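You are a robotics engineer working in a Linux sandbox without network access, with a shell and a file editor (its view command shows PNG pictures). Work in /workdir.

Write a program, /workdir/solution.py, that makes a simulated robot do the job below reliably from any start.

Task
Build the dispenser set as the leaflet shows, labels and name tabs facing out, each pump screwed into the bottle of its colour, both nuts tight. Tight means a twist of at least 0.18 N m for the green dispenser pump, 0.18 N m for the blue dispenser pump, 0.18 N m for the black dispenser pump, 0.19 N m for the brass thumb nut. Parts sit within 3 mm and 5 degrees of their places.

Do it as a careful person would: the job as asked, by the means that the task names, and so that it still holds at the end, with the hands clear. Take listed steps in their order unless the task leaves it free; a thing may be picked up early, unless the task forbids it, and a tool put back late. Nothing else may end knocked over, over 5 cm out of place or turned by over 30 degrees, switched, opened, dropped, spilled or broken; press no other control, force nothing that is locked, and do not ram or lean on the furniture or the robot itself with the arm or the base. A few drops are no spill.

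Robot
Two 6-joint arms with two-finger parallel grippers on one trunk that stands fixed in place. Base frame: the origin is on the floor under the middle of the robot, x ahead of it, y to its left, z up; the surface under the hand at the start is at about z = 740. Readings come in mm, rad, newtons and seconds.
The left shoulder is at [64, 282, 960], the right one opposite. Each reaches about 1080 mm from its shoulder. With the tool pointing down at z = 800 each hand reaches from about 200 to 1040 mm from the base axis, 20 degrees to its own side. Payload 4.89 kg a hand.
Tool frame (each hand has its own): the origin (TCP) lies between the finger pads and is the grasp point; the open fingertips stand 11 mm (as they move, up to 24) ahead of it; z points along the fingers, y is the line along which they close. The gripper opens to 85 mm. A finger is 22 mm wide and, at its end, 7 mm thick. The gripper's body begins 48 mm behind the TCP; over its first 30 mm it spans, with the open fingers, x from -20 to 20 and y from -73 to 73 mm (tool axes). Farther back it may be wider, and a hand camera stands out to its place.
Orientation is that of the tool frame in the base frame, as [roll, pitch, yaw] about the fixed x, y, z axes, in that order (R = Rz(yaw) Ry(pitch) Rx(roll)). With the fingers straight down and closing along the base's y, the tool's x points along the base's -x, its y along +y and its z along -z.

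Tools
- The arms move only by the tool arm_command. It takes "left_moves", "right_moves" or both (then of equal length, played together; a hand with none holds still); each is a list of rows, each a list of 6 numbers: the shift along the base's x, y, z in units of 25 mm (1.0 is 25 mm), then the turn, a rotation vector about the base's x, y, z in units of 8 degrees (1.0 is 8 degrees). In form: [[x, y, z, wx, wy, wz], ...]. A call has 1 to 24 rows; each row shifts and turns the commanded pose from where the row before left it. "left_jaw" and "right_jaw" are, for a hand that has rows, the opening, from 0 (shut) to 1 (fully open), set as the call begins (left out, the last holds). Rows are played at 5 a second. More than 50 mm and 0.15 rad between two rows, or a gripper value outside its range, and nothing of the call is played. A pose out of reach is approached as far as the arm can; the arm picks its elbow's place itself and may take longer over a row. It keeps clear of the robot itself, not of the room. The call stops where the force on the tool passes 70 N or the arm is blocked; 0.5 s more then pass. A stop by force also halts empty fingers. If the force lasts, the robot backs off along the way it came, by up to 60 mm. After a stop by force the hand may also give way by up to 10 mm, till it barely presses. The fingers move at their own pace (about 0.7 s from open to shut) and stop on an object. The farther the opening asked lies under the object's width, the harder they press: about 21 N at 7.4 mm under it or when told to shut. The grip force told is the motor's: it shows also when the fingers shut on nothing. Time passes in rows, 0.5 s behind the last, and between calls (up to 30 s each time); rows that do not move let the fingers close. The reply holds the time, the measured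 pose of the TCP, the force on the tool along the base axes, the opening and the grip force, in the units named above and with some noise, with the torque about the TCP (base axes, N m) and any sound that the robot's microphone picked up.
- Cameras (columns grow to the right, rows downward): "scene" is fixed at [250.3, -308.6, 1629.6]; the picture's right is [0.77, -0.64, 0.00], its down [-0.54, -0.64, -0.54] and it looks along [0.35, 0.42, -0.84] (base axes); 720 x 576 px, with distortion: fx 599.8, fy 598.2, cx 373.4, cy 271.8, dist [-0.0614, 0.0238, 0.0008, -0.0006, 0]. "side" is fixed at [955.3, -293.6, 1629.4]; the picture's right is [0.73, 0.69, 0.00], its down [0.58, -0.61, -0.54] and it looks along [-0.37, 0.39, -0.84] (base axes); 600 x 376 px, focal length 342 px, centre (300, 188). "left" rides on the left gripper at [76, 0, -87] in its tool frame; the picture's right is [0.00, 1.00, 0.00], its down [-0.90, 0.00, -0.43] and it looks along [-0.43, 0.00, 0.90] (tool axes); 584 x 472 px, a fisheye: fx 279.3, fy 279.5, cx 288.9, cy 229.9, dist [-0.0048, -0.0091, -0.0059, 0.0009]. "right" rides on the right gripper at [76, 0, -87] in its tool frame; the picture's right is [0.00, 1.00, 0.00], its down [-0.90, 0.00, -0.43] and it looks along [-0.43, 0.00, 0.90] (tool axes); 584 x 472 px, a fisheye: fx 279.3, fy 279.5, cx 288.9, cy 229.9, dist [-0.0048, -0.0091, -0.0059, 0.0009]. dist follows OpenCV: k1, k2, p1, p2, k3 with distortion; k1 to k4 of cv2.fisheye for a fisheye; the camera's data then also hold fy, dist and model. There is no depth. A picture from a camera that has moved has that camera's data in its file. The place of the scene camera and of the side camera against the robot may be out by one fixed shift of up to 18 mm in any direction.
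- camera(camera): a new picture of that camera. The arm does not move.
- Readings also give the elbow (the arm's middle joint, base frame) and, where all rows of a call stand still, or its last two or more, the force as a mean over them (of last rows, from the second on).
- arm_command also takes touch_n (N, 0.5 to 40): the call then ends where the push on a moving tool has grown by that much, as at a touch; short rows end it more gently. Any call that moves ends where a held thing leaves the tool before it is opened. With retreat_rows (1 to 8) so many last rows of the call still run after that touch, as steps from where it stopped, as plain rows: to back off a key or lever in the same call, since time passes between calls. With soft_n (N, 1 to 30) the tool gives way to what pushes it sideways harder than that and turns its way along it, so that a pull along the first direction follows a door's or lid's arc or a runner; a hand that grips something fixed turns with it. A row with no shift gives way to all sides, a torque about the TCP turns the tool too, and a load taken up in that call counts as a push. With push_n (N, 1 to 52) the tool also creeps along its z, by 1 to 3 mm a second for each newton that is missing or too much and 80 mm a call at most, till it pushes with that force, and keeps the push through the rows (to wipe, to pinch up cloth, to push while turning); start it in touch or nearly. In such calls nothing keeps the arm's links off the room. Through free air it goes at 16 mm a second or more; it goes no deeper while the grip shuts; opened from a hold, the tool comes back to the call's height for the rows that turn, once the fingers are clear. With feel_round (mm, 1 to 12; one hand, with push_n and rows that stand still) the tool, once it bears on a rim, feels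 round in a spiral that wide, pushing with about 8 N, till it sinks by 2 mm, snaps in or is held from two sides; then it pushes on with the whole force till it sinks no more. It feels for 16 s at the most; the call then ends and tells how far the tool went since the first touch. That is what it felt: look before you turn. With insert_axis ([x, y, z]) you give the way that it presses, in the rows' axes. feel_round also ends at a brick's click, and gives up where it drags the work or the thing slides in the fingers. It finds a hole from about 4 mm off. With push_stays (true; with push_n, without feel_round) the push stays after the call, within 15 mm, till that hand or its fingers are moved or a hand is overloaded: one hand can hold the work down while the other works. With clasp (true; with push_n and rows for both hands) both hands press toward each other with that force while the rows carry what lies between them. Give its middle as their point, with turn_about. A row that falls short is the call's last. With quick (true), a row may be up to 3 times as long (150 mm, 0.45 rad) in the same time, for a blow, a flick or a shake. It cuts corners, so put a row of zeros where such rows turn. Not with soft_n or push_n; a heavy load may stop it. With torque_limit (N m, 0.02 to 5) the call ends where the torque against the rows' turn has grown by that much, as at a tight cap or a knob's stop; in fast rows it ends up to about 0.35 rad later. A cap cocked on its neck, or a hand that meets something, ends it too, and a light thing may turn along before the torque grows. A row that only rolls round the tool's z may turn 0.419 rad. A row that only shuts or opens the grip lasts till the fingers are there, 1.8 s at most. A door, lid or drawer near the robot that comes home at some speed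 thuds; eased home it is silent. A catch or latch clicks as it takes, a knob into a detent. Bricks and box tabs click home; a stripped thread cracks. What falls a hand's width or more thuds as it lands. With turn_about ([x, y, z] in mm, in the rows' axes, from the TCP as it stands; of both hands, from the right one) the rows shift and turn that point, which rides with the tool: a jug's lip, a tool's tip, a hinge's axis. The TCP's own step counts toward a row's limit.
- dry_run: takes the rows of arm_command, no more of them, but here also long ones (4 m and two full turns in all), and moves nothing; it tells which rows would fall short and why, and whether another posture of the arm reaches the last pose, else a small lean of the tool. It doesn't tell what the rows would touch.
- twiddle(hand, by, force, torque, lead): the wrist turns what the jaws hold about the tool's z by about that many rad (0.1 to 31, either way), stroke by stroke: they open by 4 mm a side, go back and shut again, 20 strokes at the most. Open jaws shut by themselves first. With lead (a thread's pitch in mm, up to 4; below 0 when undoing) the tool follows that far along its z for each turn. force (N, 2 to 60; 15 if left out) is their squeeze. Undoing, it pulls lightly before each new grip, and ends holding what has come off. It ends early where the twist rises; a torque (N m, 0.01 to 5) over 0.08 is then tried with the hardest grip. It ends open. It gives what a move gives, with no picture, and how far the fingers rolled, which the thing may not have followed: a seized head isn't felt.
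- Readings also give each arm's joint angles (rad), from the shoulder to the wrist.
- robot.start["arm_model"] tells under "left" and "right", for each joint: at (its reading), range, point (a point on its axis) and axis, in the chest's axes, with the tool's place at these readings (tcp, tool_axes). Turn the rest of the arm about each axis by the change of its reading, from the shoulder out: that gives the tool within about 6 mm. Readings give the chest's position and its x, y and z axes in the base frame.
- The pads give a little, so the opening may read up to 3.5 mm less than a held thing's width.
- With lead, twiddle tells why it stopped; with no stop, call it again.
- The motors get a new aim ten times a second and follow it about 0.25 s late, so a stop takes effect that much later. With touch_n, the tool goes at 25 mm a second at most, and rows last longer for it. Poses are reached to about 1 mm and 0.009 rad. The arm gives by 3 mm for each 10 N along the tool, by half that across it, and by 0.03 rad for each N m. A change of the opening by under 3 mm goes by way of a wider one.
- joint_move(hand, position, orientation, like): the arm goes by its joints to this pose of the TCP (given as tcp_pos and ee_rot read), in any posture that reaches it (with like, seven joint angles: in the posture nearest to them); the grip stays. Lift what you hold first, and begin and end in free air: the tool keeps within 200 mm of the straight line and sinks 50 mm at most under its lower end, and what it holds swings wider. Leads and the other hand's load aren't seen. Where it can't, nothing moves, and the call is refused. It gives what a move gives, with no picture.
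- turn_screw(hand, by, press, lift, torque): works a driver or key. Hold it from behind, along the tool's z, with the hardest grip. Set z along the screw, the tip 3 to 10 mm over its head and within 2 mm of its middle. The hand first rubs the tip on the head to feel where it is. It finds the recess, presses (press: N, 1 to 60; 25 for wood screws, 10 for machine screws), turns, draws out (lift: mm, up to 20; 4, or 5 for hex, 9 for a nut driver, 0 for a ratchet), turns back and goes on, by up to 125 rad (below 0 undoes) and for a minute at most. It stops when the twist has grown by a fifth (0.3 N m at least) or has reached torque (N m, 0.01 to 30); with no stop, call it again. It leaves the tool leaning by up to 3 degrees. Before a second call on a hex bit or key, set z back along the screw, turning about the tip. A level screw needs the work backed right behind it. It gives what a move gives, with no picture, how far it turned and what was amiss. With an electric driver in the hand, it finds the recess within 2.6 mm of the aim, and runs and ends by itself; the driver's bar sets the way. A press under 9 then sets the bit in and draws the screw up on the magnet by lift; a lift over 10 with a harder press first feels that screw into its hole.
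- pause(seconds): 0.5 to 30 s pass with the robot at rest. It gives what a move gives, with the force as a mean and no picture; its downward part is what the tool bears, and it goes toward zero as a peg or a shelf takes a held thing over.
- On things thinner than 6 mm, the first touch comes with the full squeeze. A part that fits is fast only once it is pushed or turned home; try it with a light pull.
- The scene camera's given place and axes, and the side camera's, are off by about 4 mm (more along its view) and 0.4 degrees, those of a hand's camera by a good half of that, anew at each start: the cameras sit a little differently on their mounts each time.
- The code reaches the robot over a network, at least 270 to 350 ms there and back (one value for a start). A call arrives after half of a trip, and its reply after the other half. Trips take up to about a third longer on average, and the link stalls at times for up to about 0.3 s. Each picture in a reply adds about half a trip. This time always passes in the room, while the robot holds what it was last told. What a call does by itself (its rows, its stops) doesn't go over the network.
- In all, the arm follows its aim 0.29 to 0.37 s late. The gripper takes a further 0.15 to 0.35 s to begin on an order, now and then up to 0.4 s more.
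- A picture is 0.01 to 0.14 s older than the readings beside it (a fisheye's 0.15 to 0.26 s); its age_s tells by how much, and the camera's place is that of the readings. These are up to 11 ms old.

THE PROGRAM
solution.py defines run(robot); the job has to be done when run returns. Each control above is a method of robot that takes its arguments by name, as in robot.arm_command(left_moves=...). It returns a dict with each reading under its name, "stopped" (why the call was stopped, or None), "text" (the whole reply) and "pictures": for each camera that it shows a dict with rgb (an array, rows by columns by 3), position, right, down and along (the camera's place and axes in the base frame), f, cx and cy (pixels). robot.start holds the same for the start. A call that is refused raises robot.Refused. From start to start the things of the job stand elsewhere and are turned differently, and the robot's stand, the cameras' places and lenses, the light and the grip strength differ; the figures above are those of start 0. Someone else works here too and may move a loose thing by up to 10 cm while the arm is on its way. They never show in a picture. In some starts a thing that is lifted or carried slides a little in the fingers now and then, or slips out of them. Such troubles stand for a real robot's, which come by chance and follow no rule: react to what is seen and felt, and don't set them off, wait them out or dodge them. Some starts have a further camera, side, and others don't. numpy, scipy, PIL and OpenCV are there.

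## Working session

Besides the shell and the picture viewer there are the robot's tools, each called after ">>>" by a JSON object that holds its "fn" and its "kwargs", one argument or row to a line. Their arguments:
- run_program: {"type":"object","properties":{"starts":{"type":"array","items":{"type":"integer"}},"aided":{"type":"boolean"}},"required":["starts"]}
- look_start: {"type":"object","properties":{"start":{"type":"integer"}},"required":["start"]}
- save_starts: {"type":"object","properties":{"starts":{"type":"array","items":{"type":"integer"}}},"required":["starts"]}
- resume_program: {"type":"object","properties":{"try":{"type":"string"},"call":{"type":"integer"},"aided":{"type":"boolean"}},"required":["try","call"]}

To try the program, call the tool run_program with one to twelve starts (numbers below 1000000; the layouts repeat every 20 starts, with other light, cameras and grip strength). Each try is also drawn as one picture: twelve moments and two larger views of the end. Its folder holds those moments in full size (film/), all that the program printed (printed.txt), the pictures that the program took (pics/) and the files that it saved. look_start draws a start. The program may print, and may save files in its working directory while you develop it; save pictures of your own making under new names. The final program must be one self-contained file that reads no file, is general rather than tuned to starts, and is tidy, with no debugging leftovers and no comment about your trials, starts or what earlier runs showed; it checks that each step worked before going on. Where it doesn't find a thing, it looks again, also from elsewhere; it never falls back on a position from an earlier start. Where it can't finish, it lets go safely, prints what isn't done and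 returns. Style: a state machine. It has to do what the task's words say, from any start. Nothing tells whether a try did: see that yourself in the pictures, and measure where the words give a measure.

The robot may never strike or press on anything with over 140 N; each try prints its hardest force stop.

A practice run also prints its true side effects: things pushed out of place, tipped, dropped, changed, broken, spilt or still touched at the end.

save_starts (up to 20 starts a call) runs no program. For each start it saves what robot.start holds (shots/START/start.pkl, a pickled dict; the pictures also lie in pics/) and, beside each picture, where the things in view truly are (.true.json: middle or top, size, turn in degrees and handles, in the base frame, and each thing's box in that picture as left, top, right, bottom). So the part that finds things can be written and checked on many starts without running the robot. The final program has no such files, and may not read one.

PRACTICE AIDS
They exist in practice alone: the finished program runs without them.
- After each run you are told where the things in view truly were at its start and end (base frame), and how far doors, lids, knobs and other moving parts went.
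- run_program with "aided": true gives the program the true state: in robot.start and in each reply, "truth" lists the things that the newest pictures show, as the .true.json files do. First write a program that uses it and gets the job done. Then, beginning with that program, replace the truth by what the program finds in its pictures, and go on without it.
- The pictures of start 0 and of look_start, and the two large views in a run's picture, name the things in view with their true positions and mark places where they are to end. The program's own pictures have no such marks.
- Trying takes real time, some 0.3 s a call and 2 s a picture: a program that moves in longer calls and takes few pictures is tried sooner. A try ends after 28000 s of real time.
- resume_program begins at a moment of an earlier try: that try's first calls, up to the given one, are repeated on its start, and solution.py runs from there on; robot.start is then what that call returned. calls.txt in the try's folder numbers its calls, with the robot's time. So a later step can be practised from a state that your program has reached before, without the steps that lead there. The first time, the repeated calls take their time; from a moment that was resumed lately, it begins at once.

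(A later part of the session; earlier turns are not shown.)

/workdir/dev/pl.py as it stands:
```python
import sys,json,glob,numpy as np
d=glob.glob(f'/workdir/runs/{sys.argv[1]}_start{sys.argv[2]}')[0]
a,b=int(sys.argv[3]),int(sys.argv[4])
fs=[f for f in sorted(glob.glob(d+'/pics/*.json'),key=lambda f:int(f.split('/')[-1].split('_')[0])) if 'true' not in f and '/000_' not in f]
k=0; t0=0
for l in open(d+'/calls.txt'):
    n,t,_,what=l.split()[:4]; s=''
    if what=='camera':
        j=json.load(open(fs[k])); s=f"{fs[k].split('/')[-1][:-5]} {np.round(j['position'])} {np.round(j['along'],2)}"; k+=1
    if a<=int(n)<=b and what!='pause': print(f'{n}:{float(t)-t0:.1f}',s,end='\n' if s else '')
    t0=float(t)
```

>>> {"fn": "run_program", "kwargs": {
  "starts": [804,806,820,821,822,823,824,825,826,827,828,829]
}}

```text
start 804: the program ran to its end; ended at 1760 s after 805 calls; force stops 0; side effects: none; picture: runs/026_start804/film.png
truly, at the start (base frame, mm): body wash bottle middle [666.0, 340.0, 804.0], turned 13.0 degrees; green name tab middle [547.0, 351.0, 759.0], turned -76.0 degrees; conditioner bottle middle [753.0, 424.0, 804.0], turned -57.0 degrees; blue name tab middle [585.0, 361.0, 759.0], turned -76.0 degrees; lotion bottle middle [420.0, 447.0, 804.0], turned -22.0 degrees; black name tab middle [508.0, 341.0, 759.0], turned -76.0 degrees; locking bar middle [515.0, 91.0, 756.0], turned -82.0 degrees; drip trough middle [413.0, 132.0, 748.0], turned -95.0 degrees; green dispenser pump middle [652.0, -158.0, 811.0], turned -92.0 degrees; blue dispenser pump middle [512.0, -152.0, 811.0], turned -92.0 degrees; black dispenser pump middle [582.0, -155.0, 811.0], turned -92.0 degrees; brass thumb nut middle [424.0, -52.0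, 747.0], turned 116.0 degrees; brass thumb nut middle [395.0, -112.0, 747.0], turned 2.0 degrees; black dispenser pump head middle [582.0, -160.0, 896.0], slid to -0.0 (shut 0.0, open 11.0); blue dispenser pump head middle [512.0, -157.0, 896.0], slid to -0.0 (shut 0.0, open 11.0); green dispenser pump head middle [652.0, -163.0, 896.0], slid to -0.0 (shut 0.0, open 11.0)
truly, at the end (base frame, mm): body wash bottle middle [685.0, 171.0, 810.0], turned -91.0 degrees; green name tab middle [607.0, 173.0, 776.0], turned -90.0 degrees; conditioner bottle middle [684.0, 99.0, 810.0], turned -91.0 degrees; blue name tab middle [607.0, 100.0, 776.0], turned -91.0 degrees; lotion bottle middle [685.0, 28.0, 810.0], turned -91.0 degrees; black name tab middle [606.0, 29.0, 776.0], turned -90.0 degrees; locking bar middle [685.0, 99.0, 856.0], turned -90.0 degrees; drip trough middle [637.0, 101.0, 774.0], turned -90.0 degrees; green dispenser pump middle [685.0, 171.0, 817.0], turned -89.0 degrees; blue dispenser pump middle [684.0, 99.0, 817.0], turned -92.0 degrees; black dispenser pump middle [685.0, 28.0, 817.0], turned -91.0 degrees; brass thumb nut middle [685.0, 228.0, 865.0], turned 122.0 degrees; brass thumb nut middle [684.0, -28.0, 865.0], turned -29.0 degrees; grid frame middle [465.0, -555.0, 754.0], turned -90.0 degrees; card reader middle [445.0, 610.0, 747.0], turned -94.0 degrees; frame rest middle [465.0, -555.0, 746.0], turned -90.0 degrees
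truly, parts that move: black dispenser pump head slides from 0 (shut) to 11 (open) mm: -0 at the start, -0 to -0 on the way, -0 at the end; blue dispenser pump head slides from 0 (shut) to 11 (open) mm: -0 at the start, -0 to -0 on the way, -0 at the end; green dispenser pump head slides from 0 (shut) to 11 (open) mm: -0 at the start, -0 to -0 on the way, -0 at the end
The dispenser set is built.

start 806: the program ran to its end; ended at 1673 s after 771 calls; force stops 0; side effects: none; picture: runs/026_start806/film.png
truly, at the start (base frame, mm): body wash bottle middle [485.0, 267.0, 804.0], turned -1.0 degrees; green name tab middle [707.0, 212.0, 759.0], turned -92.0 degrees; conditioner bottle middle [818.0, 329.0, 804.0], turned 86.0 degrees; blue name tab middle [747.0, 210.0, 759.0], turned -92.0 degrees; lotion bottle middle [712.0, 301.0, 804.0], turned -90.0 degrees; black name tab middle [667.0, 213.0, 759.0], turned -92.0 degrees; locking bar middle [641.0, -31.0, 756.0], turned -87.0 degrees; drip trough middle [568.0, 1.0, 748.0], turned -91.0 degrees; green dispenser pump middle [795.0, -275.0, 811.0], turned -90.0 degrees; blue dispenser pump middle [655.0, -275.0, 811.0], turned -90.0 degrees; black dispenser pump middle [725.0, -275.0, 811.0], turned -90.0 degrees; brass thumb nut middle [527.0, -278.0, 747.0], turned 128.0 degrees; brass thumb nut middle [508.0, -219.0, 747.0], turned 134.0 degrees; blue dispenser pump head middle [655.0, -280.0, 896.0], slid to -0.0 (shut 0.0, open 11.0); black dispenser pump head middle [725.0, -280.0, 896.0], slid to -0.0 (shut 0.0, open 11.0); tab block middle [707.0, 212.0, 747.0], turned -92.0 degrees
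truly, at the end (base frame, mm): body wash bottle middle [785.0, 72.0, 810.0], turned -90.0 degrees; green name tab middle [707.0, 72.0, 776.0], turned -90.0 degrees; conditioner bottle middle [785.0, 1.0, 810.0], turned -90.0 degrees; blue name tab middle [707.0, 0.0, 776.0], turned -90.0 degrees; lotion bottle middle [785.0, -73.0, 810.0], turned -91.0 degrees; black name tab middle [707.0, -72.0, 776.0], turned -91.0 degrees; locking bar middle [785.0, 0.0, 856.0], turned -90.0 degrees; drip trough middle [738.0, 1.0, 774.0], turned -90.0 degrees; green dispenser pump middle [785.0, 72.0, 817.0], turned -89.0 degrees; blue dispenser pump middle [785.0, 1.0, 817.0], turned -89.0 degrees; black dispenser pump middle [785.0, -73.0, 817.0], turned -90.0 degrees; brass thumb nut middle [785.0, -128.0, 865.0], turned 118.0 degrees; brass thumb nut middle [785.0, 128.0, 865.0], turned 146.0 degrees; grid frame middle [565.0, -655.0, 754.0], turned -90.0 degrees; card reader middle [545.0, 510.0, 747.0], turned -94.0 degrees; frame rest middle [565.0, -655.0, 746.0], turned -90.0 degrees
truly, parts that move: blue dispenser pump head slides from 0 (shut) to 11 (open) mm: -0 at the start, -0 to -0 on the way, -0 at the end; black dispenser pump head slides from 0 (shut) to 11 (open) mm: -0 at the start, -0 to -0 on the way, -0 at the end; green dispenser pump head slides from 0 (shut) to 11 (open) mm: -0 at the start, -0 to -0 on the way, -0 at the end
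PICK: the green bottle is not where it was
The dispenser set is built.

start 820: the program ran to its end; ended at 1917 s after 846 calls; force stops 0; side effects: none; picture: runs/026_start820/film.png
truly, at the start (base frame, mm): body wash bottle middle [555.0, 344.0, 804.0], turned 147.0 degrees; green name tab middle [676.0, 257.0, 759.0], turned -114.0 degrees; conditioner bottle middle [835.0, 181.0, 804.0], turned 178.0 degrees; blue name tab middle [713.0, 241.0, 759.0], turned -114.0 degrees; lotion bottle middle [662.0, 379.0, 804.0], turned 29.0 degrees; black name tab middle [639.0, 273.0, 759.0], turned -114.0 degrees; locking bar middle [615.0, -60.0, 756.0], turned -95.0 degrees; drip trough middle [527.0, 10.0, 748.0], turned -88.0 degrees; green dispenser pump middle [794.0, -272.0, 811.0], turned -91.0 degrees; blue dispenser pump middle [654.0, -270.0, 811.0], turned -91.0 degrees; black dispenser pump middle [724.0, -271.0, 811.0], turned -91.0 degrees; brass thumb nut middle [759.0, -187.0, 747.0], turned 107.0 degrees; brass thumb nut middle [522.0, -139.0, 747.0], turned 124.0 degrees; blue dispenser pump head middle [654.0, -275.0, 896.0], slid to -0.0 (shut 0.0, open 11.0); black dispenser pump head middle [724.0, -276.0, 896.0], slid to -0.0 (shut 0.0, open 11.0); green dispenser pump head middle [794.0, -277.0, 896.0], slid to -0.0 (shut 0.0, open 11.0)
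truly, at the end (base frame, mm): body wash bottle middle [785.0, 73.0, 810.0], turned -91.0 degrees; green name tab middle [707.0, 72.0, 776.0], turned -90.0 degrees; conditioner bottle middle [785.0, 0.0, 810.0], turned -91.0 degrees; blue name tab middle [707.0, 0.0, 776.0], turned -90.0 degrees; lotion bottle middle [785.0, -72.0, 810.0], turned -91.0 degrees; black name tab middle [706.0, -72.0, 776.0], turned -91.0 degrees; locking bar middle [786.0, 1.0, 856.0], turned -90.0 degrees; drip trough middle [738.0, 0.0, 774.0], turned -90.0 degrees; green dispenser pump middle [785.0, 73.0, 817.0], turned -91.0 degrees; blue dispenser pump middle [785.0, 0.0, 817.0], turned -88.0 degrees; black dispenser pump middle [785.0, -72.0, 817.0], turned -91.0 degrees; brass thumb nut middle [785.0, 128.0, 865.0], turned -159.0 degrees; brass thumb nut middle [785.0, -128.0, 865.0], turned 96.0 degrees; grid frame middle [565.0, -655.0, 754.0], turned -90.0 degrees; card reader middle [545.0, 510.0, 747.0], turned -94.0 degrees; frame rest middle [565.0, -655.0, 746.0], turned -90.0 degrees
truly, parts that move: blue dispenser pump head slides from 0 (shut) to 11 (open) mm: -0 at the start, -0 to -0 on the way, -0 at the end; black dispenser pump head slides from 0 (shut) to 11 (open) mm: -0 at the start, -0 to -0 on the way, -0 at the end; green dispenser pump head slides from 0 (shut) to 11 (open) mm: -0 at the start, -0 to -0 on the way, -0 at the end
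PICK: the right nut is not where it was
The dispenser set is built.

start 821: the program ran to its end; ended at 1657 s after 770 calls; force stops 0; side effects: none; picture: runs/026_start821/film.png
truly, at the start (base frame, mm): body wash bottle middle [362.0, 115.0, 804.0], turned -117.0 degrees; green name tab middle [501.0, 217.0, 759.0], turned -104.0 degrees; conditioner bottle middle [691.0, 212.0, 804.0], turned -123.0 degrees; blue name tab middle [539.0, 208.0, 759.0], turned -104.0 degrees; lotion bottle middle [514.0, 315.0, 804.0], turned -3.0 degrees; black name tab middle [462.0, 227.0, 759.0], turned -104.0 degrees; locking bar middle [520.0, -2.0, 756.0], turned -82.0 degrees; drip trough middle [433.0, -3.0, 748.0], turned -91.0 degrees; green dispenser pump middle [680.0, -326.0, 811.0], turned -89.0 degrees; blue dispenser pump middle [540.0, -328.0, 811.0], turned -89.0 degrees; black dispenser pump middle [610.0, -327.0, 811.0], turned -89.0 degrees; brass thumb nut middle [431.0, -328.0, 747.0], turned -21.0 degrees; brass thumb nut middle [512.0, -229.0, 747.0], turned -96.0 degrees; blue dispenser pump head middle [540.0, -333.0, 896.0], slid to -0.0 (shut 0.0, open 11.0); black dispenser pump head middle [610.0, -332.0, 896.0], slid to -0.0 (shut 0.0, open 11.0); green dispenser pump head middle [680.0, -331.0, 896.0], slid to -0.0 (shut 0.0, open 11.0)
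truly, at the end (base frame, mm): body wash bottle middle [684.0, 72.0, 810.0], turned -91.0 degrees; green name tab middle [607.0, 72.0, 776.0], turned -90.0 degrees; conditioner bottle middle [685.0, 0.0, 810.0], turned -91.0 degrees; blue name tab middle [606.0, -1.0, 776.0], turned -90.0 degrees; lotion bottle middle [685.0, -73.0, 810.0], turned -90.0 degrees; black name tab middle [607.0, -72.0, 776.0], turned -90.0 degrees; locking bar middle [685.0, 1.0, 856.0], turned -90.0 degrees; drip trough middle [637.0, 1.0, 774.0], turned -90.0 degrees; green dispenser pump middle [684.0, 72.0, 817.0], turned -92.0 degrees; blue dispenser pump middle [685.0, 0.0, 817.0], turned -89.0 degrees; black dispenser pump middle [685.0, -73.0, 817.0], turned -92.0 degrees; brass thumb nut middle [685.0, -128.0, 865.0], turned -34.0 degrees; brass thumb nut middle [685.0, 128.0, 865.0], turned -82.0 degrees; grid frame middle [465.0, -655.0, 754.0], turned -90.0 degrees; frame rest middle [465.0, -655.0, 746.0], turned -90.0 degrees; card reader middle [445.0, 510.0, 747.0], turned -94.0 degrees
truly, parts that move: blue dispenser pump head slides from 0 (shut) to 11 (open) mm: -0 at the start, -0 to -0 on the way, -0 at the end; black dispenser pump head slides from 0 (shut) to 11 (open) mm: -0 at the start, -0 to -0 on the way, -0 at the end; green dispenser pump head slides from 0 (shut) to 11 (open) mm: -0 at the start, -0 to -0 on the way, -0 at the end
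PICK: the green bottle is not where it was
The dispenser set is built.

start 822: the program ran to its end; ended at 1717 s after 778 calls; force stops 0; side effects: none; picture: runs/026_start822/film.png
truly, at the start (base frame, mm): body wash bottle middle [618.0, 308.0, 804.0], turned 120.0 degrees; green name tab middle [543.0, 217.0, 759.0], turned -90.0 degrees; conditioner bottle middle [744.0, 342.0, 804.0], turned -115.0 degrees; blue name tab middle [583.0, 217.0, 759.0], turned -90.0 degrees; lotion bottle middle [736.0, 217.0, 804.0], turned -38.0 degrees; black name tab middle [503.0, 217.0, 759.0], turned -90.0 degrees; locking bar middle [627.0, 0.0, 756.0], turned -88.0 degrees; drip trough middle [534.0, -31.0, 748.0], turned -89.0 degrees; green dispenser pump middle [862.0, -287.0, 811.0], turned -88.0 degrees; blue dispenser pump middle [722.0, -293.0, 811.0], turned -88.0 degrees; black dispenser pump middle [792.0, -290.0, 811.0], turned -88.0 degrees; brass thumb nut middle [616.0, -234.0, 747.0], turned 153.0 degrees; brass thumb nut middle [614.0, -407.0, 747.0], turned 84.0 degrees; blue dispenser pump head middle [722.0, -298.0, 896.0], slid to -0.0 (shut 0.0, open 11.0); black dispenser pump head middle [792.0, -295.0, 896.0], slid to -0.0 (shut 0.0, open 11.0); green dispenser pump head middle [862.0, -293.0, 896.0], slid to -0.0 (shut 0.0, open 11.0)
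truly, at the end (base frame, mm): body wash bottle middle [785.0, 73.0, 810.0], turned -91.0 degrees; green name tab middle [708.0, 73.0, 776.0], turned -90.0 degrees; conditioner bottle middle [784.0, 0.0, 810.0], turned -91.0 degrees; blue name tab middle [707.0, 1.0, 776.0], turned -90.0 degrees; lotion bottle middle [785.0, -73.0, 810.0], turned -90.0 degrees; black name tab middle [707.0, -72.0, 776.0], turned -91.0 degrees; locking bar middle [785.0, 0.0, 856.0], turned -90.0 degrees; drip trough middle [738.0, -1.0, 774.0], turned -90.0 degrees; green dispenser pump middle [785.0, 73.0, 817.0], turned -90.0 degrees; blue dispenser pump middle [784.0, 0.0, 817.0], turned -90.0 degrees; black dispenser pump middle [785.0, -73.0, 817.0], turned -88.0 degrees; brass thumb nut middle [785.0, 128.0, 865.0], turned 154.0 degrees; brass thumb nut middle [785.0, -128.0, 865.0], turned 82.0 degrees; grid frame middle [565.0, -655.0, 754.0], turned -90.0 degrees; card reader middle [545.0, 510.0, 747.0], turned -94.0 degrees; frame rest middle [565.0, -655.0, 746.0], turned -90.0 degrees
truly, parts that move: blue dispenser pump head slides from 0 (shut) to 11 (open) mm: -0 at the start, -0 to -0 on the way, -0 at the end; black dispenser pump head slides from 0 (shut) to 11 (open) mm: -0 at the start, -0 to -0 on the way, -0 at the end; green dispenser pump head slides from 0 (shut) to 11 (open) mm: -0 at the start, -0 to -0 on the way, -0 at the end
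The dispenser set is built.

start 823: the program ran to its end; ended at 1706 s after 758 calls; force stops 0; side effects: none; picture: runs/026_start823/film.png
truly, at the start (base frame, mm): body wash bottle middle [613.0, 441.0, 804.0], turned -28.0 degrees; green name tab middle [575.0, 301.0, 759.0], turned -86.0 degrees; conditioner bottle middle [832.0, 434.0, 804.0], turned -37.0 degrees; blue name tab middle [614.0, 304.0, 759.0], turned -86.0 degrees; lotion bottle middle [737.0, 445.0, 804.0], turned 17.0 degrees; black name tab middle [535.0, 299.0, 759.0], turned -86.0 degrees; locking bar middle [644.0, 87.0, 756.0], turned -90.0 degrees; drip trough middle [563.0, 78.0, 748.0], turned -90.0 degrees; green dispenser pump middle [793.0, -164.0, 811.0], turned -90.0 degrees; blue dispenser pump middle [653.0, -165.0, 811.0], turned -90.0 degrees; black dispenser pump middle [723.0, -165.0, 811.0], turned -90.0 degrees; brass thumb nut middle [525.0, -171.0, 747.0], turned -2.0 degrees; brass thumb nut middle [544.0, -72.0, 747.0], turned 74.0 degrees; blue dispenser pump head middle [653.0, -171.0, 896.0], slid to -0.0 (shut 0.0, open 11.0); black dispenser pump head middle [723.0, -170.0, 896.0], slid to -0.0 (shut 0.0, open 11.0); tab block middle [575.0, 301.0, 747.0], turned -86.0 degrees
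truly, at the end (base frame, mm): body wash bottle middle [786.0, 172.0, 810.0], turned -92.0 degrees; green name tab middle [708.0, 172.0, 776.0], turned -90.0 degrees; conditioner bottle middle [785.0, 100.0, 810.0], turned -91.0 degrees; blue name tab middle [707.0, 100.0, 776.0], turned -90.0 degrees; lotion bottle middle [785.0, 27.0, 810.0], turned -90.0 degrees; black name tab middle [707.0, 28.0, 776.0], turned -90.0 degrees; locking bar middle [785.0, 100.0, 856.0], turned -90.0 degrees; drip trough middle [739.0, 100.0, 774.0], turned -90.0 degrees; green dispenser pump middle [786.0, 172.0, 817.0], turned 28.0 degrees; blue dispenser pump middle [785.0, 100.0, 817.0], turned -92.0 degrees; black dispenser pump middle [785.0, 27.0, 817.0], turned -88.0 degrees; brass thumb nut middle [785.0, -28.0, 865.0], turned -31.0 degrees; brass thumb nut middle [785.0, 228.0, 865.0], turned 87.0 degrees; card reader middle [545.0, 610.0, 747.0], turned -94.0 degrees; grid frame middle [565.0, -555.0, 754.0], turned -90.0 degrees; frame rest middle [565.0, -555.0, 746.0], turned -90.0 degrees
truly, parts that move: blue dispenser pump head slides from 0 (shut) to 11 (open) mm: -0 at the start, -0 to -0 on the way, -0 at the end; black dispenser pump head slides from 0 (shut) to 11 (open) mm: -0 at the start, -0 to -0 on the way, -0 at the end; green dispenser pump head slides from 0 (shut) to 11 (open) mm: -0 at the start, -0 to -0 on the way, -0 at the end
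The dispenser set is built.

start 824: the program ran to its end; ended at 1664 s after 754 calls; force stops 0; side effects: none; picture: runs/026_start824/film.png
truly, at the start (base frame, mm): body wash bottle middle [666.0, 340.0, 804.0], turned 13.0 degrees; green name tab middle [546.0, 351.0, 759.0], turned -76.0 degrees; conditioner bottle middle [753.0, 424.0, 804.0], turned -57.0 degrees; blue name tab middle [585.0, 361.0, 759.0], turned -76.0 degrees; lotion bottle middle [420.0, 447.0, 804.0], turned -22.0 degrees; black name tab middle [508.0, 342.0, 759.0], turned -76.0 degrees; locking bar middle [515.0, 91.0, 756.0], turned -82.0 degrees; drip trough middle [412.0, 132.0, 748.0], turned -95.0 degrees; green dispenser pump middle [652.0, -158.0, 811.0], turned -92.0 degrees; blue dispenser pump middle [512.0, -152.0, 811.0], turned -92.0 degrees; black dispenser pump middle [582.0, -155.0, 811.0], turned -92.0 degrees; brass thumb nut middle [424.0, -52.0, 747.0], turned 116.0 degrees; brass thumb nut middle [395.0, -112.0, 747.0], turned 2.0 degrees; black dispenser pump head middle [582.0, -160.0, 896.0], slid to -0.0 (shut 0.0, open 11.0); blue dispenser pump head middle [512.0, -157.0, 896.0], slid to -0.0 (shut 0.0, open 11.0); green dispenser pump head middle [652.0, -163.0, 896.0], slid to -0.0 (shut 0.0, open 11.0)
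truly, at the end (base frame, mm): body wash bottle middle [685.0, 173.0, 810.0], turned -91.0 degrees; green name tab middle [607.0, 172.0, 776.0], turned -90.0 degrees; conditioner bottle middle [685.0, 101.0, 810.0], turned -91.0 degrees; blue name tab middle [607.0, 99.0, 776.0], turned -90.0 degrees; lotion bottle middle [685.0, 27.0, 810.0], turned -90.0 degrees; black name tab middle [607.0, 28.0, 776.0], turned -90.0 degrees; locking bar middle [685.0, 101.0, 856.0], turned -90.0 degrees; drip trough middle [638.0, 100.0, 774.0], turned -90.0 degrees; green dispenser pump middle [685.0, 173.0, 817.0], turned -90.0 degrees; blue dispenser pump middle [685.0, 101.0, 817.0], turned -90.0 degrees; black dispenser pump middle [685.0, 27.0, 817.0], turned -88.0 degrees; brass thumb nut middle [685.0, 228.0, 865.0], turned 123.0 degrees; brass thumb nut middle [685.0, -28.0, 865.0], turned -30.0 degrees; grid frame middle [465.0, -555.0, 754.0], turned -90.0 degrees; card reader middle [445.0, 610.0, 747.0], turned -94.0 degrees; frame rest middle [465.0, -555.0, 746.0], turned -90.0 degrees
truly, parts that move: black dispenser pump head slides from 0 (shut) to 11 (open) mm: -0 at the start, -0 to -0 on the way, -0 at the end; blue dispenser pump head slides from 0 (shut) to 11 (open) mm: -0 at the start, -0 to -0 on the way, -0 at the end; green dispenser pump head slides from 0 (shut) to 11 (open) mm: -0 at the start, -0 to -0 on the way, -0 at the end
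The dispenser set is built.

start 825: the program ran to its end; ended at 1730 s after 759 calls; force stops 0; side effects: none; picture: runs/026_start825/film.png
truly, at the start (base frame, mm): body wash bottle middle [708.0, 249.0, 804.0], turned 3.0 degrees; green name tab middle [485.0, 265.0, 759.0], turned -90.0 degrees; conditioner bottle middle [744.0, 339.0, 804.0], turned -155.0 degrees; blue name tab middle [525.0, 265.0, 759.0], turned -90.0 degrees; lotion bottle middle [593.0, 291.0, 804.0], turned -109.0 degrees; black name tab middle [445.0, 265.0, 759.0], turned -90.0 degrees; locking bar middle [535.0, 43.0, 756.0], turned -92.0 degrees; drip trough middle [399.0, 103.0, 748.0], turned 87.0 degrees; green dispenser pump middle [604.0, -305.0, 811.0], turned -97.0 degrees; blue dispenser pump middle [466.0, -287.0, 811.0], turned -97.0 degrees; black dispenser pump middle [535.0, -296.0, 811.0], turned -97.0 degrees; brass thumb nut middle [440.0, -115.0, 747.0], turned 53.0 degrees; brass thumb nut middle [529.0, -136.0, 747.0], turned 116.0 degrees; green dispenser pump head middle [604.0, -310.0, 896.0], slid to -0.0 (shut 0.0, open 11.0); black dispenser pump head middle [534.0, -301.0, 896.0], slid to -0.0 (shut 0.0, open 11.0); blue dispenser pump head middle [465.0, -292.0, 896.0], slid to -0.0 (shut 0.0, open 11.0)
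truly, at the end (base frame, mm): body wash bottle middle [685.0, 121.0, 810.0], turned -91.0 degrees; green name tab middle [607.0, 122.0, 776.0], turned -90.0 degrees; conditioner bottle middle [685.0, 50.0, 810.0], turned -91.0 degrees; blue name tab middle [606.0, 50.0, 776.0], turned -90.0 degrees; lotion bottle middle [685.0, -22.0, 810.0], turned -91.0 degrees; black name tab middle [607.0, -22.0, 776.0], turned -90.0 degrees; locking bar middle [684.0, 49.0, 856.0], turned -90.0 degrees; drip trough middle [638.0, 50.0, 774.0], turned 90.0 degrees; green dispenser pump middle [685.0, 121.0, 817.0], turned -90.0 degrees; blue dispenser pump middle [685.0, 50.0, 817.0], turned -88.0 degrees; black dispenser pump middle [685.0, -22.0, 817.0], turned -92.0 degrees; brass thumb nut middle [684.0, -78.0, 865.0], turned 28.0 degrees; brass thumb nut middle [685.0, 178.0, 865.0], turned 119.0 degrees; grid frame middle [465.0, -605.0, 754.0], turned -90.0 degrees; card reader middle [445.0, 560.0, 747.0], turned -94.0 degrees; frame rest middle [465.0, -605.0, 746.0], turned -90.0 degrees
truly, parts that move: green dispenser pump head slides from 0 (shut) to 11 (open) mm: -0 at the start, -0 to -0 on the way, -0 at the end; black dispenser pump head slides from 0 (shut) to 11 (open) mm: -0 at the start, -0 to -0 on the way, -0 at the end; blue dispenser pump head slides from 0 (shut) to 11 (open) mm: -0 at the start, -0 to -0 on the way, -0 at the end
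The dispenser set is built.

start 826: the program ran to its end; ended at 1648 s after 775 calls; force stops 0; side effects: none; picture: runs/026_start826/film.png
truly, at the start (base frame, mm): body wash bottle middle [485.0, 267.0, 804.0], turned -1.0 degrees; green name tab middle [707.0, 212.0, 759.0], turned -92.0 degrees; conditioner bottle middle [818.0, 329.0, 804.0], turned 86.0 degrees; blue name tab middle [747.0, 210.0, 759.0], turned -92.0 degrees; lotion bottle middle [712.0, 301.0, 804.0], turned -90.0 degrees; black name tab middle [667.0, 213.0, 759.0], turned -92.0 degrees; locking bar middle [641.0, -31.0, 756.0], turned -87.0 degrees; drip trough middle [568.0, 1.0, 748.0], turned -91.0 degrees; green dispenser pump middle [795.0, -275.0, 811.0], turned -90.0 degrees; blue dispenser pump middle [655.0, -275.0, 811.0], turned -90.0 degrees; black dispenser pump middle [725.0, -275.0, 811.0], turned -90.0 degrees; brass thumb nut middle [527.0, -278.0, 747.0], turned 128.0 degrees; brass thumb nut middle [508.0, -219.0, 747.0], turned 134.0 degrees; blue dispenser pump head middle [655.0, -280.0, 896.0], slid to -0.0 (shut 0.0, open 11.0); tab block middle [707.0, 212.0, 747.0], turned -92.0 degrees; black dispenser pump head middle [725.0, -280.0, 896.0], slid to -0.0 (shut 0.0, open 11.0)
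truly, at the end (base frame, mm): body wash bottle middle [785.0, 72.0, 810.0], turned -91.0 degrees; green name tab middle [707.0, 72.0, 776.0], turned -90.0 degrees; conditioner bottle middle [785.0, 1.0, 810.0], turned -91.0 degrees; blue name tab middle [707.0, 0.0, 776.0], turned -90.0 degrees; lotion bottle middle [785.0, -71.0, 810.0], turned -91.0 degrees; black name tab middle [706.0, -72.0, 776.0], turned -90.0 degrees; locking bar middle [786.0, -1.0, 856.0], turned -90.0 degrees; drip trough middle [738.0, 1.0, 774.0], turned -90.0 degrees; green dispenser pump middle [785.0, 72.0, 817.0], turned -88.0 degrees; blue dispenser pump middle [785.0, 1.0, 817.0], turned -88.0 degrees; black dispenser pump middle [785.0, -71.0, 817.0], turned -88.0 degrees; brass thumb nut middle [785.0, -128.0, 865.0], turned 112.0 degrees; brass thumb nut middle [785.0, 128.0, 865.0], turned 146.0 degrees; grid frame middle [565.0, -655.0, 754.0], turned -90.0 degrees; card reader middle [545.0, 510.0, 747.0], turned -94.0 degrees; frame rest middle [565.0, -655.0, 746.0], turned -90.0 degrees
truly, parts that move: blue dispenser pump head slides from 0 (shut) to 11 (open) mm: -0 at the start, -0 to -0 on the way, -0 at the end; black dispenser pump head slides from 0 (shut) to 11 (open) mm: -0 at the start, -0 to -0 on the way, -0 at the end; green dispenser pump head slides from 0 (shut) to 11 (open) mm: -0 at the start, -0 to -0 on the way, -0 at the end
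The dispenser set is built.

start 827: the program ran to its end; ended at 2074 s after 962 calls; force stops 0; side effects: none; picture: runs/026_start827/film.png
truly, at the start (base frame, mm): body wash bottle middle [740.0, 246.0, 804.0], turned -8.0 degrees; green name tab middle [557.0, 123.0, 759.0], turned -95.0 degrees; conditioner bottle middle [648.0, 218.0, 804.0], turned 74.0 degrees; blue name tab middle [597.0, 120.0, 759.0], turned -95.0 degrees; lotion bottle middle [899.0, 260.0, 804.0], turned -154.0 degrees; black name tab middle [517.0, 126.0, 759.0], turned -95.0 degrees; locking bar middle [642.0, -90.0, 756.0], turned -92.0 degrees; drip trough middle [532.0, -99.0, 748.0], turned 98.0 degrees; green dispenser pump middle [838.0, -374.0, 811.0], turned -90.0 degrees; blue dispenser pump middle [698.0, -375.0, 811.0], turned -90.0 degrees; black dispenser pump middle [768.0, -374.0, 811.0], turned -90.0 degrees; brass thumb nut middle [649.0, -490.0, 747.0], turned 63.0 degrees; brass thumb nut middle [751.0, -480.0, 747.0], turned -154.0 degrees; blue dispenser pump head middle [698.0, -380.0, 896.0], slid to -0.0 (shut 0.0, open 11.0); black dispenser pump head middle [768.0, -380.0, 896.0], slid to -0.0 (shut 0.0, open 11.0); green dispenser pump head middle [838.0, -379.0, 896.0], slid to -0.0 (shut 0.0, open 11.0)
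truly, at the end (base frame, mm): body wash bottle middle [785.0, -28.0, 810.0], turned -91.0 degrees; green name tab middle [707.0, -27.0, 776.0], turned -90.0 degrees; conditioner bottle middle [784.0, -101.0, 810.0], turned -90.0 degrees; blue name tab middle [707.0, -100.0, 776.0], turned -90.0 degrees; lotion bottle middle [785.0, -172.0, 810.0], turned -91.0 degrees; black name tab middle [707.0, -173.0, 776.0], turned -91.0 degrees; locking bar middle [785.0, -100.0, 856.0], turned -90.0 degrees; drip trough middle [738.0, -101.0, 774.0], turned 90.0 degrees; green dispenser pump middle [785.0, -28.0, 817.0], turned -89.0 degrees; blue dispenser pump middle [784.0, -101.0, 817.0], turned -88.0 degrees; black dispenser pump middle [785.0, -172.0, 817.0], turned -90.0 degrees; brass thumb nut middle [785.0, -228.0, 865.0], turned 56.0 degrees; brass thumb nut middle [785.0, 28.0, 865.0], turned -138.0 degrees; lock cover middle [560.0, 710.0, 754.0], turned -89.0 degrees; switch module middle [590.0, -580.0, 757.0], turned -87.0 degrees; grid frame middle [565.0, -755.0, 754.0], turned -90.0 degrees
truly, parts that move: blue dispenser pump head slides from 0 (shut) to 11 (open) mm: -0 at the start, -0 to -0 on the way, -0 at the end; black dispenser pump head slides from 0 (shut) to 11 (open) mm: -0 at the start, -0 to -0 on the way, -0 at the end; green dispenser pump head slides from 0 (shut) to 11 (open) mm: -0 at the start, -0 to -0 on the way, -0 at the end
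PICK: the drip trough is not where it was
PLACE: the drip trough does not go in
PLACE: the right arm was stopped in row 8 (right hand): the held thing left the tool
The dispenser set is built.

start 828: the program ran to its end; ended at 2346 s after 1037 calls; force stops 0; side effects: none; picture: runs/026_start828/film.png
truly, at the start (base frame, mm): body wash bottle middle [810.0, 113.0, 804.0], turned -93.0 degrees; green name tab middle [698.0, 193.0, 759.0], turned -96.0 degrees; conditioner bottle middle [790.0, 285.0, 804.0], turned -71.0 degrees; blue name tab middle [738.0, 189.0, 759.0], turned -96.0 degrees; lotion bottle middle [697.0, 100.0, 804.0], turned -11.0 degrees; black name tab middle [658.0, 197.0, 759.0], turned -96.0 degrees; locking bar middle [636.0, -86.0, 756.0], turned -86.0 degrees; drip trough middle [550.0, -31.0, 748.0], turned -94.0 degrees; green dispenser pump middle [783.0, -360.0, 811.0], turned -91.0 degrees; blue dispenser pump middle [643.0, -357.0, 811.0], turned -91.0 degrees; black dispenser pump middle [713.0, -359.0, 811.0], turned -91.0 degrees; brass thumb nut middle [482.0, -85.0, 747.0], turned 55.0 degrees; brass thumb nut middle [687.0, -469.0, 747.0], turned -159.0 degrees; blue dispenser pump head middle [643.0, -363.0, 896.0], slid to -0.0 (shut 0.0, open 11.0); black dispenser pump head middle [713.0, -364.0, 896.0], slid to -0.0 (shut 0.0, open 11.0); green dispenser pump head middle [783.0, -365.0, 896.0], slid to -0.0 (shut 0.0, open 11.0)
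truly, at the end (base frame, mm): body wash bottle middle [785.0, -27.0, 810.0], turned -90.0 degrees; green name tab middle [708.0, -28.0, 776.0], turned -90.0 degrees; conditioner bottle middle [785.0, -100.0, 810.0], turned -90.0 degrees; blue name tab middle [708.0, -100.0, 776.0], turned -89.0 degrees; lotion bottle middle [785.0, -173.0, 810.0], turned -91.0 degrees; black name tab middle [708.0, -173.0, 776.0], turned -90.0 degrees; locking bar middle [785.0, -100.0, 856.0], turned -90.0 degrees; drip trough middle [739.0, -101.0, 774.0], turned -90.0 degrees; green dispenser pump middle [785.0, -27.0, 817.0], turned -89.0 degrees; blue dispenser pump middle [785.0, -100.0, 817.0], turned -87.0 degrees; black dispenser pump middle [785.0, -173.0, 817.0], turned 46.0 degrees; brass thumb nut middle [785.0, 28.0, 865.0], turned 55.0 degrees; brass thumb nut middle [786.0, -228.0, 865.0], turned 161.0 degrees; lock cover middle [560.0, 710.0, 754.0], turned -89.0 degrees; switch module middle [590.0, -580.0, 757.0], turned -87.0 degrees; grid frame middle [565.0, -755.0, 754.0], turned -90.0 degrees
truly, parts that move: blue dispenser pump head slides from 0 (shut) to 11 (open) mm: -0 at the start, -0 to -0 on the way, -0 at the end; black dispenser pump head slides from 0 (shut) to 11 (open) mm: -0 at the start, -0 to -0 on the way, -0 at the end; green dispenser pump head slides from 0 (shut) to 11 (open) mm: -0 at the start, -0 to -0 on the way, -0 at the end
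PLACE: the right arm was stopped in row 8 (right hand): the held thing left the tool
PLACE: the right arm was stopped in row 13 (right hand): the held thing left the tool
PLACE: the left arm was stopped in row 1 (left hand): the held thing left the tool
PLACE: the blue name tab does not go in
The dispenser set is built.

start 829: the program ran to its end; ended at 1906 s after 868 calls; force stops 0; side effects: none; picture: runs/026_start829/film.png
truly, at the start (base frame, mm): body wash bottle middle [661.0, 370.0, 804.0], turned -1.0 degrees; green name tab middle [395.0, 252.0, 759.0], turned -95.0 degrees; conditioner bottle middle [534.0, 359.0, 804.0], turned -172.0 degrees; blue name tab middle [435.0, 248.0, 759.0], turned -95.0 degrees; lotion bottle middle [622.0, 275.0, 804.0], turned 107.0 degrees; black name tab middle [355.0, 256.0, 759.0], turned -95.0 degrees; locking bar middle [465.0, 44.0, 756.0], turned -88.0 degrees; drip trough middle [360.0, 40.0, 748.0], turned -88.0 degrees; green dispenser pump middle [619.0, -228.0, 811.0], turned -87.0 degrees; blue dispenser pump middle [479.0, -236.0, 811.0], turned -87.0 degrees; black dispenser pump middle [549.0, -232.0, 811.0], turned -87.0 degrees; brass thumb nut middle [566.0, -132.0, 747.0], turned 177.0 degrees; brass thumb nut middle [463.0, -147.0, 747.0], turned 78.0 degrees; green dispenser pump head middle [619.0, -234.0, 896.0], slid to -0.0 (shut 0.0, open 11.0); black dispenser pump head middle [549.0, -237.0, 896.0], slid to -0.0 (shut 0.0, open 11.0); blue dispenser pump head middle [480.0, -241.0, 896.0], slid to -0.0 (shut 0.0, open 11.0)
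truly, at the end (base frame, mm): body wash bottle middle [635.0, 122.0, 810.0], turned -91.0 degrees; green name tab middle [557.0, 122.0, 776.0], turned -90.0 degrees; conditioner bottle middle [634.0, 49.0, 810.0], turned -91.0 degrees; blue name tab middle [558.0, 49.0, 776.0], turned -90.0 degrees; lotion bottle middle [636.0, -22.0, 810.0], turned -90.0 degrees; black name tab middle [557.0, -23.0, 776.0], turned -90.0 degrees; locking bar middle [635.0, 50.0, 856.0], turned -90.0 degrees; drip trough middle [589.0, 49.0, 774.0], turned -90.0 degrees; green dispenser pump middle [635.0, 122.0, 817.0], turned -90.0 degrees; blue dispenser pump middle [634.0, 49.0, 817.0], turned -90.0 degrees; black dispenser pump middle [636.0, -22.0, 817.0], turned -87.0 degrees; brass thumb nut middle [635.0, 177.0, 865.0], turned 164.0 degrees; brass thumb nut middle [635.0, -79.0, 865.0], turned 58.0 degrees; grid frame middle [415.0, -605.0, 754.0], turned -90.0 degrees; card reader middle [395.0, 560.0, 747.0], turned -94.0 degrees; frame rest middle [415.0, -605.0, 746.0], turned -90.0 degrees
truly, parts that move: green dispenser pump head slides from 0 (shut) to 11 (open) mm: -0 at the start, -0 to -0 on the way, -0 at the end; black dispenser pump head slides from 0 (shut) to 11 (open) mm: -0 at the start, -0 to -0 on the way, -0 at the end; blue dispenser pump head slides from 0 (shut) to 11 (open) mm: -0 at the start, -0 to -0 on the way, -0 at the end
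PICK: the right arm was stopped in row 11 (right hand): the held thing left the tool
PICK: the right arm was stopped in row 14 (right hand): the held thing left the tool
The dispenser set is built.
```

```bash
cd /workdir; python3 dev/pl.py 026 823 490 680 | cut -c1-420; head -3 runs/026_start823/calls.txt; cat dev/logged.py; cat dev/hooks.py; cat dev/lg dev/rng dev/bl
```

```text
490:3.6 491:1.6 492:2.0 493:3.0 494:2.0 495:2.4 496:2.6 497:3.6 498:1.8 499:1.9 500:1.7 501:5.6 502:2.6 503:1.8 504:1.7 505:1.7 506:1.5 507:1.7 508:1.7 509:2.6 510:1.5 511:1.6 512:3.5 513:2.2 514:2.5 515:1.3 516:2.8 518:0.4 573_left [ 704.  181. 1031.] [ 0.5 -0.5 -0.7]
519:3.1 521:0.4 576_left [ 671.  100. 1032.] [ 0.71 -0.   -0.7 ]
522:3.0 524:0.5 579_left [ 704.   20. 1031.] [ 0.5  0.5 -0.7]
525:4.4 527:0.4 582_left [643. 183. 931.] [ 0.79 -0.46 -0.41]
528:2.9 530:0.4 585_left [621. 100. 929.] [ 0.91 -0.   -0.41]
531:1.4 532:2.2 534:0.4 589_left [615.   2. 953.] [ 0.79  0.45 -0.41]
535:6.5 536:5.6 538:0.4 594_right [790. -40. 978.] [ 0.02 -0.84 -0.54]
539:1.6 540:3.2 541:1.6 542:1.6 543:2.0 544:3.7 545:9.2 546:3.4 548:0.4 604_right [ 779.   51. 1056.] [ 0.05  0.84 -0.54]
549:1.6 550:5.6 551:1.7 552:1.6 553:2.1 554:1.9 555:2.1 557:0.4 613_right [778.  50. 994.] [ 0.06  0.84 -0.54]
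558:6.3 559:1.8 560:5.3 561:1.2 562:3.7 563:1.5 564:1.7 565:1.9 566:1.3 567:3.9 568:2.0 569:2.4 570:2.7 571:3.6 572:2.1 573:3.1 574:1.8 575:2.4 576:2.7 577:3.6 578:1.6 579:1.6 580:2.2 581:1.6 582:5.6 583:5.7 584:4.1 585:2.0 586:2.5 587:2.7 588:3.8 589:2.3 590:5.6 591:5.6 592:4.2 593:1.8 594:1.7 595:1.6 596:1.6 597:1.6 598:1.6 599:1.6 600:2.6 601:2.1 602:2.5 603:1.4 604:4.4 606:0.3 664_left [ 704.  252. 1032.] [ 0.5 -
607:3.1 609:0.4 667_left [ 670.  172. 1031.] [ 0.72 -0.   -0.7 ]
610:3.1 612:0.4 670_left [ 703.   91. 1031.] [ 0.5  0.5 -0.7]
613:4.4 615:0.5 673_left [644. 254. 931.] [ 0.79 -0.46 -0.42]
616:2.8 618:0.5 676_left [622. 172. 930.] [ 0.91  0.   -0.42]
619:1.4 620:2.3 622:0.4 680_left [615.  73. 953.] [ 0.79  0.46 -0.41]
623:4.3 625:0.3 684_left [458. 188. 860.] [ 0.69 -0.01 -0.73]
626:1.8 627:1.8 628:2.4 629:2.0 630:7.1 632:0.4 691_left [633. 209. 906.] [ 0.69 -0.   -0.73]
633:1.6 634:2.5 635:1.7 636:1.6 637:1.7 638:1.6 639:1.6 640:2.0 641:1.4 642:1.7 643:1.6 644:1.6 645:2.3 646:3.5 647:1.5 648:1.5 649:2.1 650:2.8 652:0.3 711_left [641. 198. 970.] [ 0.51 -0.51 -0.7 ]
653:3.1 655:0.3 714_left [623.  99. 937.] [ 0.71 -0.   -0.7 ]
656:1.5 657:2.8 659:0.4 718_left [640.   3. 970.] [ 0.51  0.5  -0.7 ]
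660:1.7 661:3.8 663:0.5 722_left [458. 293. 905.] [ 0.43  0.03 -0.9 ]
664:1.8 665:2.2 666:2.9 667:1.5 668:6.9 670:0.4 730_left [632.  29. 929.] [ 0.43  0.   -0.9 ]
671:1.6 672:2.4 673:1.8 674:7.6 675:1.8 676:2.1 677:1.6 678:2.8 680:0.4 740_left [627. 110. 944.] [ 0.5  -0.51 -0.7 ]
1 1.2 s pause
2 1.7 s camera
3 3.3 s pause
"""Development wrapper: the real Job, with a log. The truth is only written to the log."""
from core import *
import core,io,traceback
from rec import Rec
from aid import myname,tpose
SCREW=True; RESUME=None; HOOK=None; LIMIT=2400; SKIP=False
class Logged(Job):
    def __init__(s,robot):
        robot.start.setdefault('arm_model',pickle.load(open('/workdir/shots/6/start.pkl','rb'))['arm_model'])
        super().__init__(Rec(robot)); s.t0=time.time()
    def true(s,part,near):
        ts=[t for t in s.robot.now if myname(t["name"])==part.name or ('nut' in t['name'] and 'nut' in part.name)]
        return min(ts,key=lambda t:length(np.array(t['centre'])-near)) if ts else None
    def tell(s,w,part,pose):
        t=s.true(part,pose.p if pose else part.goal.p)
        s.robot.note('  BELIEF',w,part.name,pose,'| TRUE',t and (tpose(t),t['tilt']))
    def step(s,state):
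        s.robot.tag=f"{state.name} {s.part.name if s.part and state is not State.CHOOSE else ''}"
        s.robot.note('STATE',s.robot.tag,s.robot.last['time_s'],round(time.time()-s.t0),round(time.process_time()))
        s.dump(state)
        if time.time()-s.t0>LIMIT: print('WATCHDOG'); return State.END
        if state is State.SCREW and not SCREW: s.part.finished=True; s.reviewed=True; return State.CHOOSE
        try: return super().step(state)
        except (Setback,s.robot.Refused) as e: s.robot.note('SETBACK',e); print(f'#{s.robot.n}',end=' '); raise
    def dump(s,state):
        class P(pickle.Pickler):
            def persistent_id(_,o):
                if o is s.robot: return 'robot'
                if isinstance(o,View): return 'none'
                if isinstance(o,dict) and 'time_s' in o: return 'reply'
        b=io.BytesIO(); P(b).dump((state,vars(s)))
        with open('states.pkl','ab') as f: pickle.dump((s.robot.n,b.getvalue()),f)
    def resume(s,run,n):
        state,v=restore(run,n,s.robot); vars(s).update(v); s.t0=time.time(); s.robot.n=n
        s.dump=lambda st: None
        def first(): del s.survey,s.dump; s.cal(); return state
        s.survey=first
    def cal(s): pickle.dump(dict(base=(s.bench.base.p,s.bench.base.R),left=s.arms[0].mount.error,right=s.arms[1].mount.error,offset=[a.offset for a in s.arms]),open('cal.pkl','wb'))
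    def take_stock(s,views):
        s.robot.note('BASE',s.bench.base,round(Fit.last.quality,2),[a.mount.error for a in s.arms],[a.offset for a in s.arms]); s.cal()
        super().take_stock(views)
        keep=s.robot.now; s.robot.now=[t for P in s.robot.shots for t in P['truth'] or ()]
        for p in s.bench.parts: s.tell('stock m=%d'%p.measured,p,p.pose)
        s.robot.now=keep
    def guesses(s):
        for g in super().guesses(): s.tell('guess',s.part,g); yield g
    def close_on(s,w):
        if s.robot.tag.startswith('PICK'): t=s.transfer; s.robot.note('  TRANSFER',t.arm.side,'w',t.grasp.width,'tool',t.source@t.grasp.pose,'to',t.target,'tool',t.target@t.grasp.pose)
        super().close_on(w)
    def last_look(s,g):
        try: o=super().last_look(g)
        except Setback: s.tell('over-miss',s.part,s.part.pose); raise
        s.tell('over',s.part,o); return o
    def seen_in_set(s,p,v):
        o=super().seen_in_set(p,v); s.tell('set',p,o); return o
def restore(run,n,robot):
    with open(glob.glob(f'/workdir/runs/{run}*/states.pkl')[0],'rb') as f:
        got=None
        while f.peek(1):
            k,b=pickle.load(f)
            if k==n: got=b
    class U(pickle.Unpickler):
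        def find_class(s,m,n):
            if run<'017' and n in('Transfer','Rest'): return type(n,(),{'__new__':lambda c,*a: object.__new__(c)})
            return super().find_class(m,n)
        def persistent_load(_,k): return {'robot':robot,'none':None,'reply':robot.start}[k]
    return U(io.BytesIO(got)).load()
def spy(j):
    fi=Fit.__init__
    def init(s,*a,**k): fi(s,*a,**k); Fit.last=s
    Fit.__init__=init
    def q(): f=getattr(Fit,'last',None); return '' if not f else f'q {f.quality:.2f} {f.best_quality:.2f} n {f.expected:.0f}'
    m,h,t=core.measure,core.hold_in,j.tell
    def measure(b,p,v):
        o=m(b,p,v)
        if len(v)>1: j.tell('measure',p,o)
        return o
    def hold_in(v,p,hold):
        o=h(v,p,hold); j.tell('held'+(' SLID' if o is not hold else ''),p,v.tool@o); j.robot.note('  HOLDFIT',(v.tool@hold).step_to(Fit.last.pose),'EXP',v.tool@hold); return o
    core.measure,core.hold_in=measure,hold_in
    Logged.tell0=Logged.tell
    Logged.tell=lambda s,w,p,pose: s.tell0(w+('' if 'stock' in w else ' '+q()),p,pose)
def run(robot):
    j=(HOOK or Logged)(robot); spy(j)
    if RESUME: j.resume(*RESUME)
    try: j.run()
    except Exception: traceback.print_exc(file=sys.stdout)
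    print(f'calls {j.robot.n} real {time.time()-j.t0:.0f} cpu {time.process_time():.0f}')
"""Development only: drop parts on purpose to get pictures of fallen parts; test that threads stay tight."""
from logged import *
import logged,os,re,random
def start_no():
    m=re.search(r'start(\d+)',os.getcwd()); return int(m[1]) if m else None
def drop(s,rng):
    arm,part=s.arm,s.part
    def move(*route,**k):
        del arm.move
        tr=[arm.aim,*route]
        poses=[p for a,b in zip(tr,tr[1:]) if length(a.step_to(b))>.01 for p in arm.line(a,b,150)]
        k=rng.randint(1,max(len(poses)-2,1)); k0=max(k-2,0)
        if k0: arm.play(poses[:k0])
        s.robot.note('DROP',part.name,poses[k-1]@s.hold)
        if isinstance(part,Bottle) and rng.random()<.6: arm.move(arm.aim.shifted(10*Z).turned(28*turn(rng.uniform(0,360)*Z)@X)); arm.grip(70)
        else: arm.play(poses[k0:k+2],arm.opening+8)
        arm.move(arm.aim.shifted(40*Z))
        raise Setback('DROP '+part.name)
    arm.move=move
    try: s.carry()
    finally: arm.__dict__.pop('move',None)
class Drops(Logged):
    P=(.3,.3,.3,.3,.6,.6,.5,.5,.5,.5,.5,.5,.5); MOST=9
    def take_stock(s,v):
        super().take_stock(v); r=s.rng=random.Random()
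        s.drop={p.name for p,q in zip(s.bench.parts,s.P) if r.random()<q}; s.reviewed=True
    def place(s):
        if s.part.name in s.drop: s.drop.remove(s.part.name); s.force=s.rng.random()<.6; drop(s,s.rng)
        return super().place()
    force=False
    def step(s,state):
        if state is State.PICK and s.force:
            s.force=False; p=s.part
            if p.top(p.pose)<s.bench.table+50 and p.bottom(p.pose)<s.bench.table+2: state=State.DRAG; s.setbacks[p]-=1
        if state is State.SCREW: s.part.finished=True; return State.CHOOSE
        if state is State.CHOOSE and s.part and not s.part.finished and s.setbacks[s.part]>=s.MOST:
            p=s.part; print('SKIP',p.name); p.finished=True
            if isinstance(p,Bottle): s.bench.partner(p,Pump).finished=True
            if isinstance(p,Bar): s.bench.parts[4].finished=s.bench.parts[5].finished=True
        return super().step(state)
class Tight(Logged):
    def review(s):
        out=super().review()
        for p in s.bench.parts[4:9:2]:
            s.part=p; s.robot.note('STATE RETIGHT',p.name); arm=s.go_over_thread(); arm.look(); s.tell('before',p,p.pose)
            if isinstance(p,Pump): s.tell('before',s.bench.partner(p,Bottle),p.pose)
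            s.take_thread(); ok=s.tighten(50); arm.grip(p.turning.opening); s.rise(); arm.look(); s.tell('after %s'%ok,p,p.pose)
            if isinstance(p,Pump): s.tell('after',s.bench.partner(p,Bottle),p.pose)
        return State.END
def mixed(robot):
    n=start_no(); print('cwd',os.getcwd()[-30:])
    return (Data if (n%2 if n is not None else random.random()<.5) else Tight)(robot)
class Nuts(Logged):
    def yaw(s):
        s.robot.camera(camera=s.arm.side); t=s.true(s.part,s.part.goal.p); return t and t.get('yaw')
    def tighten(s,room):
        tw=s.arm.twist; L=[]
        def twist(*a,**k):
            o=tw(*a,**k); L.append(f'{s.arm.torque:.2f}/{s.yaw()}/w{s.arm.opening:.1f}'); return o
        s.arm.twist=twist; y=s.yaw()
        try: return super().tighten(room)
        finally: del s.arm.twist; s.robot.note('TIGHTEN',s.part.name,f'z{s.arm.pose.p[2]:.1f} g{s.arm.reading("grip_force"):.0f}',y,*L)
    def choose(s):
        if not s.bench.parts[5].finished: return super().choose()
        for p in s.bench.parts[4:6]:
            s.part=p; s.robot.note('STATE RETIGHT',p.name); arm=s.go_over_thread()
            s.take_thread(); ok=s.tighten(20); arm.grip(p.turning.opening); s.rise()
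        return State.END
class One(Logged):
    FORCE=0
    def step(s,state):
        if state is State.CHOOSE and s.part and s.part.finished or state is State.SCREW: return State.END
        if state is State.PICK and One.FORCE: One.FORCE-=1; state=State.DRAG
        return super().step(state)
#!/bin/bash
d=/workdir/runs/$1_start$2; [ -d $d ] || d=$(ls -d /workdir/runs/$1* | head -1)
cat $d/log.txt | grep -v "pump head" | sed -E "s/the force on the tool changed by.*//; s/  */ /g; s/stopped in row ([0-9]+) \([a-z ]*\):/STOP\1/; s/dispenser //; s/ None$//; s/'//g; s/, /,/g; s/\.0([],])/\1/g; s/\[-?[23]\.[0-9]*,-?0[.0-9]*,/[/; s/(left|right)_jaw/jaw/; s/; the commanded.*//; s/push_n: [0-9]*,feel_round: [0-9.]*,insert_axis: .0,0,-1./FEEL/; s/the (left|right) tool went since the first touch/went/"
#!/bin/bash
/workdir/dev/lg $1 $2 | awk -v a=$3 -v b=$4 '{n=substr($1,2)+0} n>=a && n<=b' | sed -E 's/arm //; s/ T \[[^]]*\]//; s/the torque grew.*//; s/BELIEF //; s/ yaw / /g; s/ tilt / t/g; s/ g ([0-9]+)\.[0-9]/ g\1/' | grep -v -E "STATE CHOOSE" | cut -c1-${5:-150}
#!/bin/bash
/workdir/dev/rng $1 $2 $3 $4 400 | grep -E "TRUE|TRANSFER|SETBACK|DROP|STOP" | sed -E 's/([0-9]{2})\.[0-9]([],\ ])/\1\2/g; s/\{touch_n.*\} //; s/ name tab/ tab/; s/TRUE/T/; s/ n [0-9]+//; s/TRANSFER/TR/' | cut -c1-${5:-160}
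```

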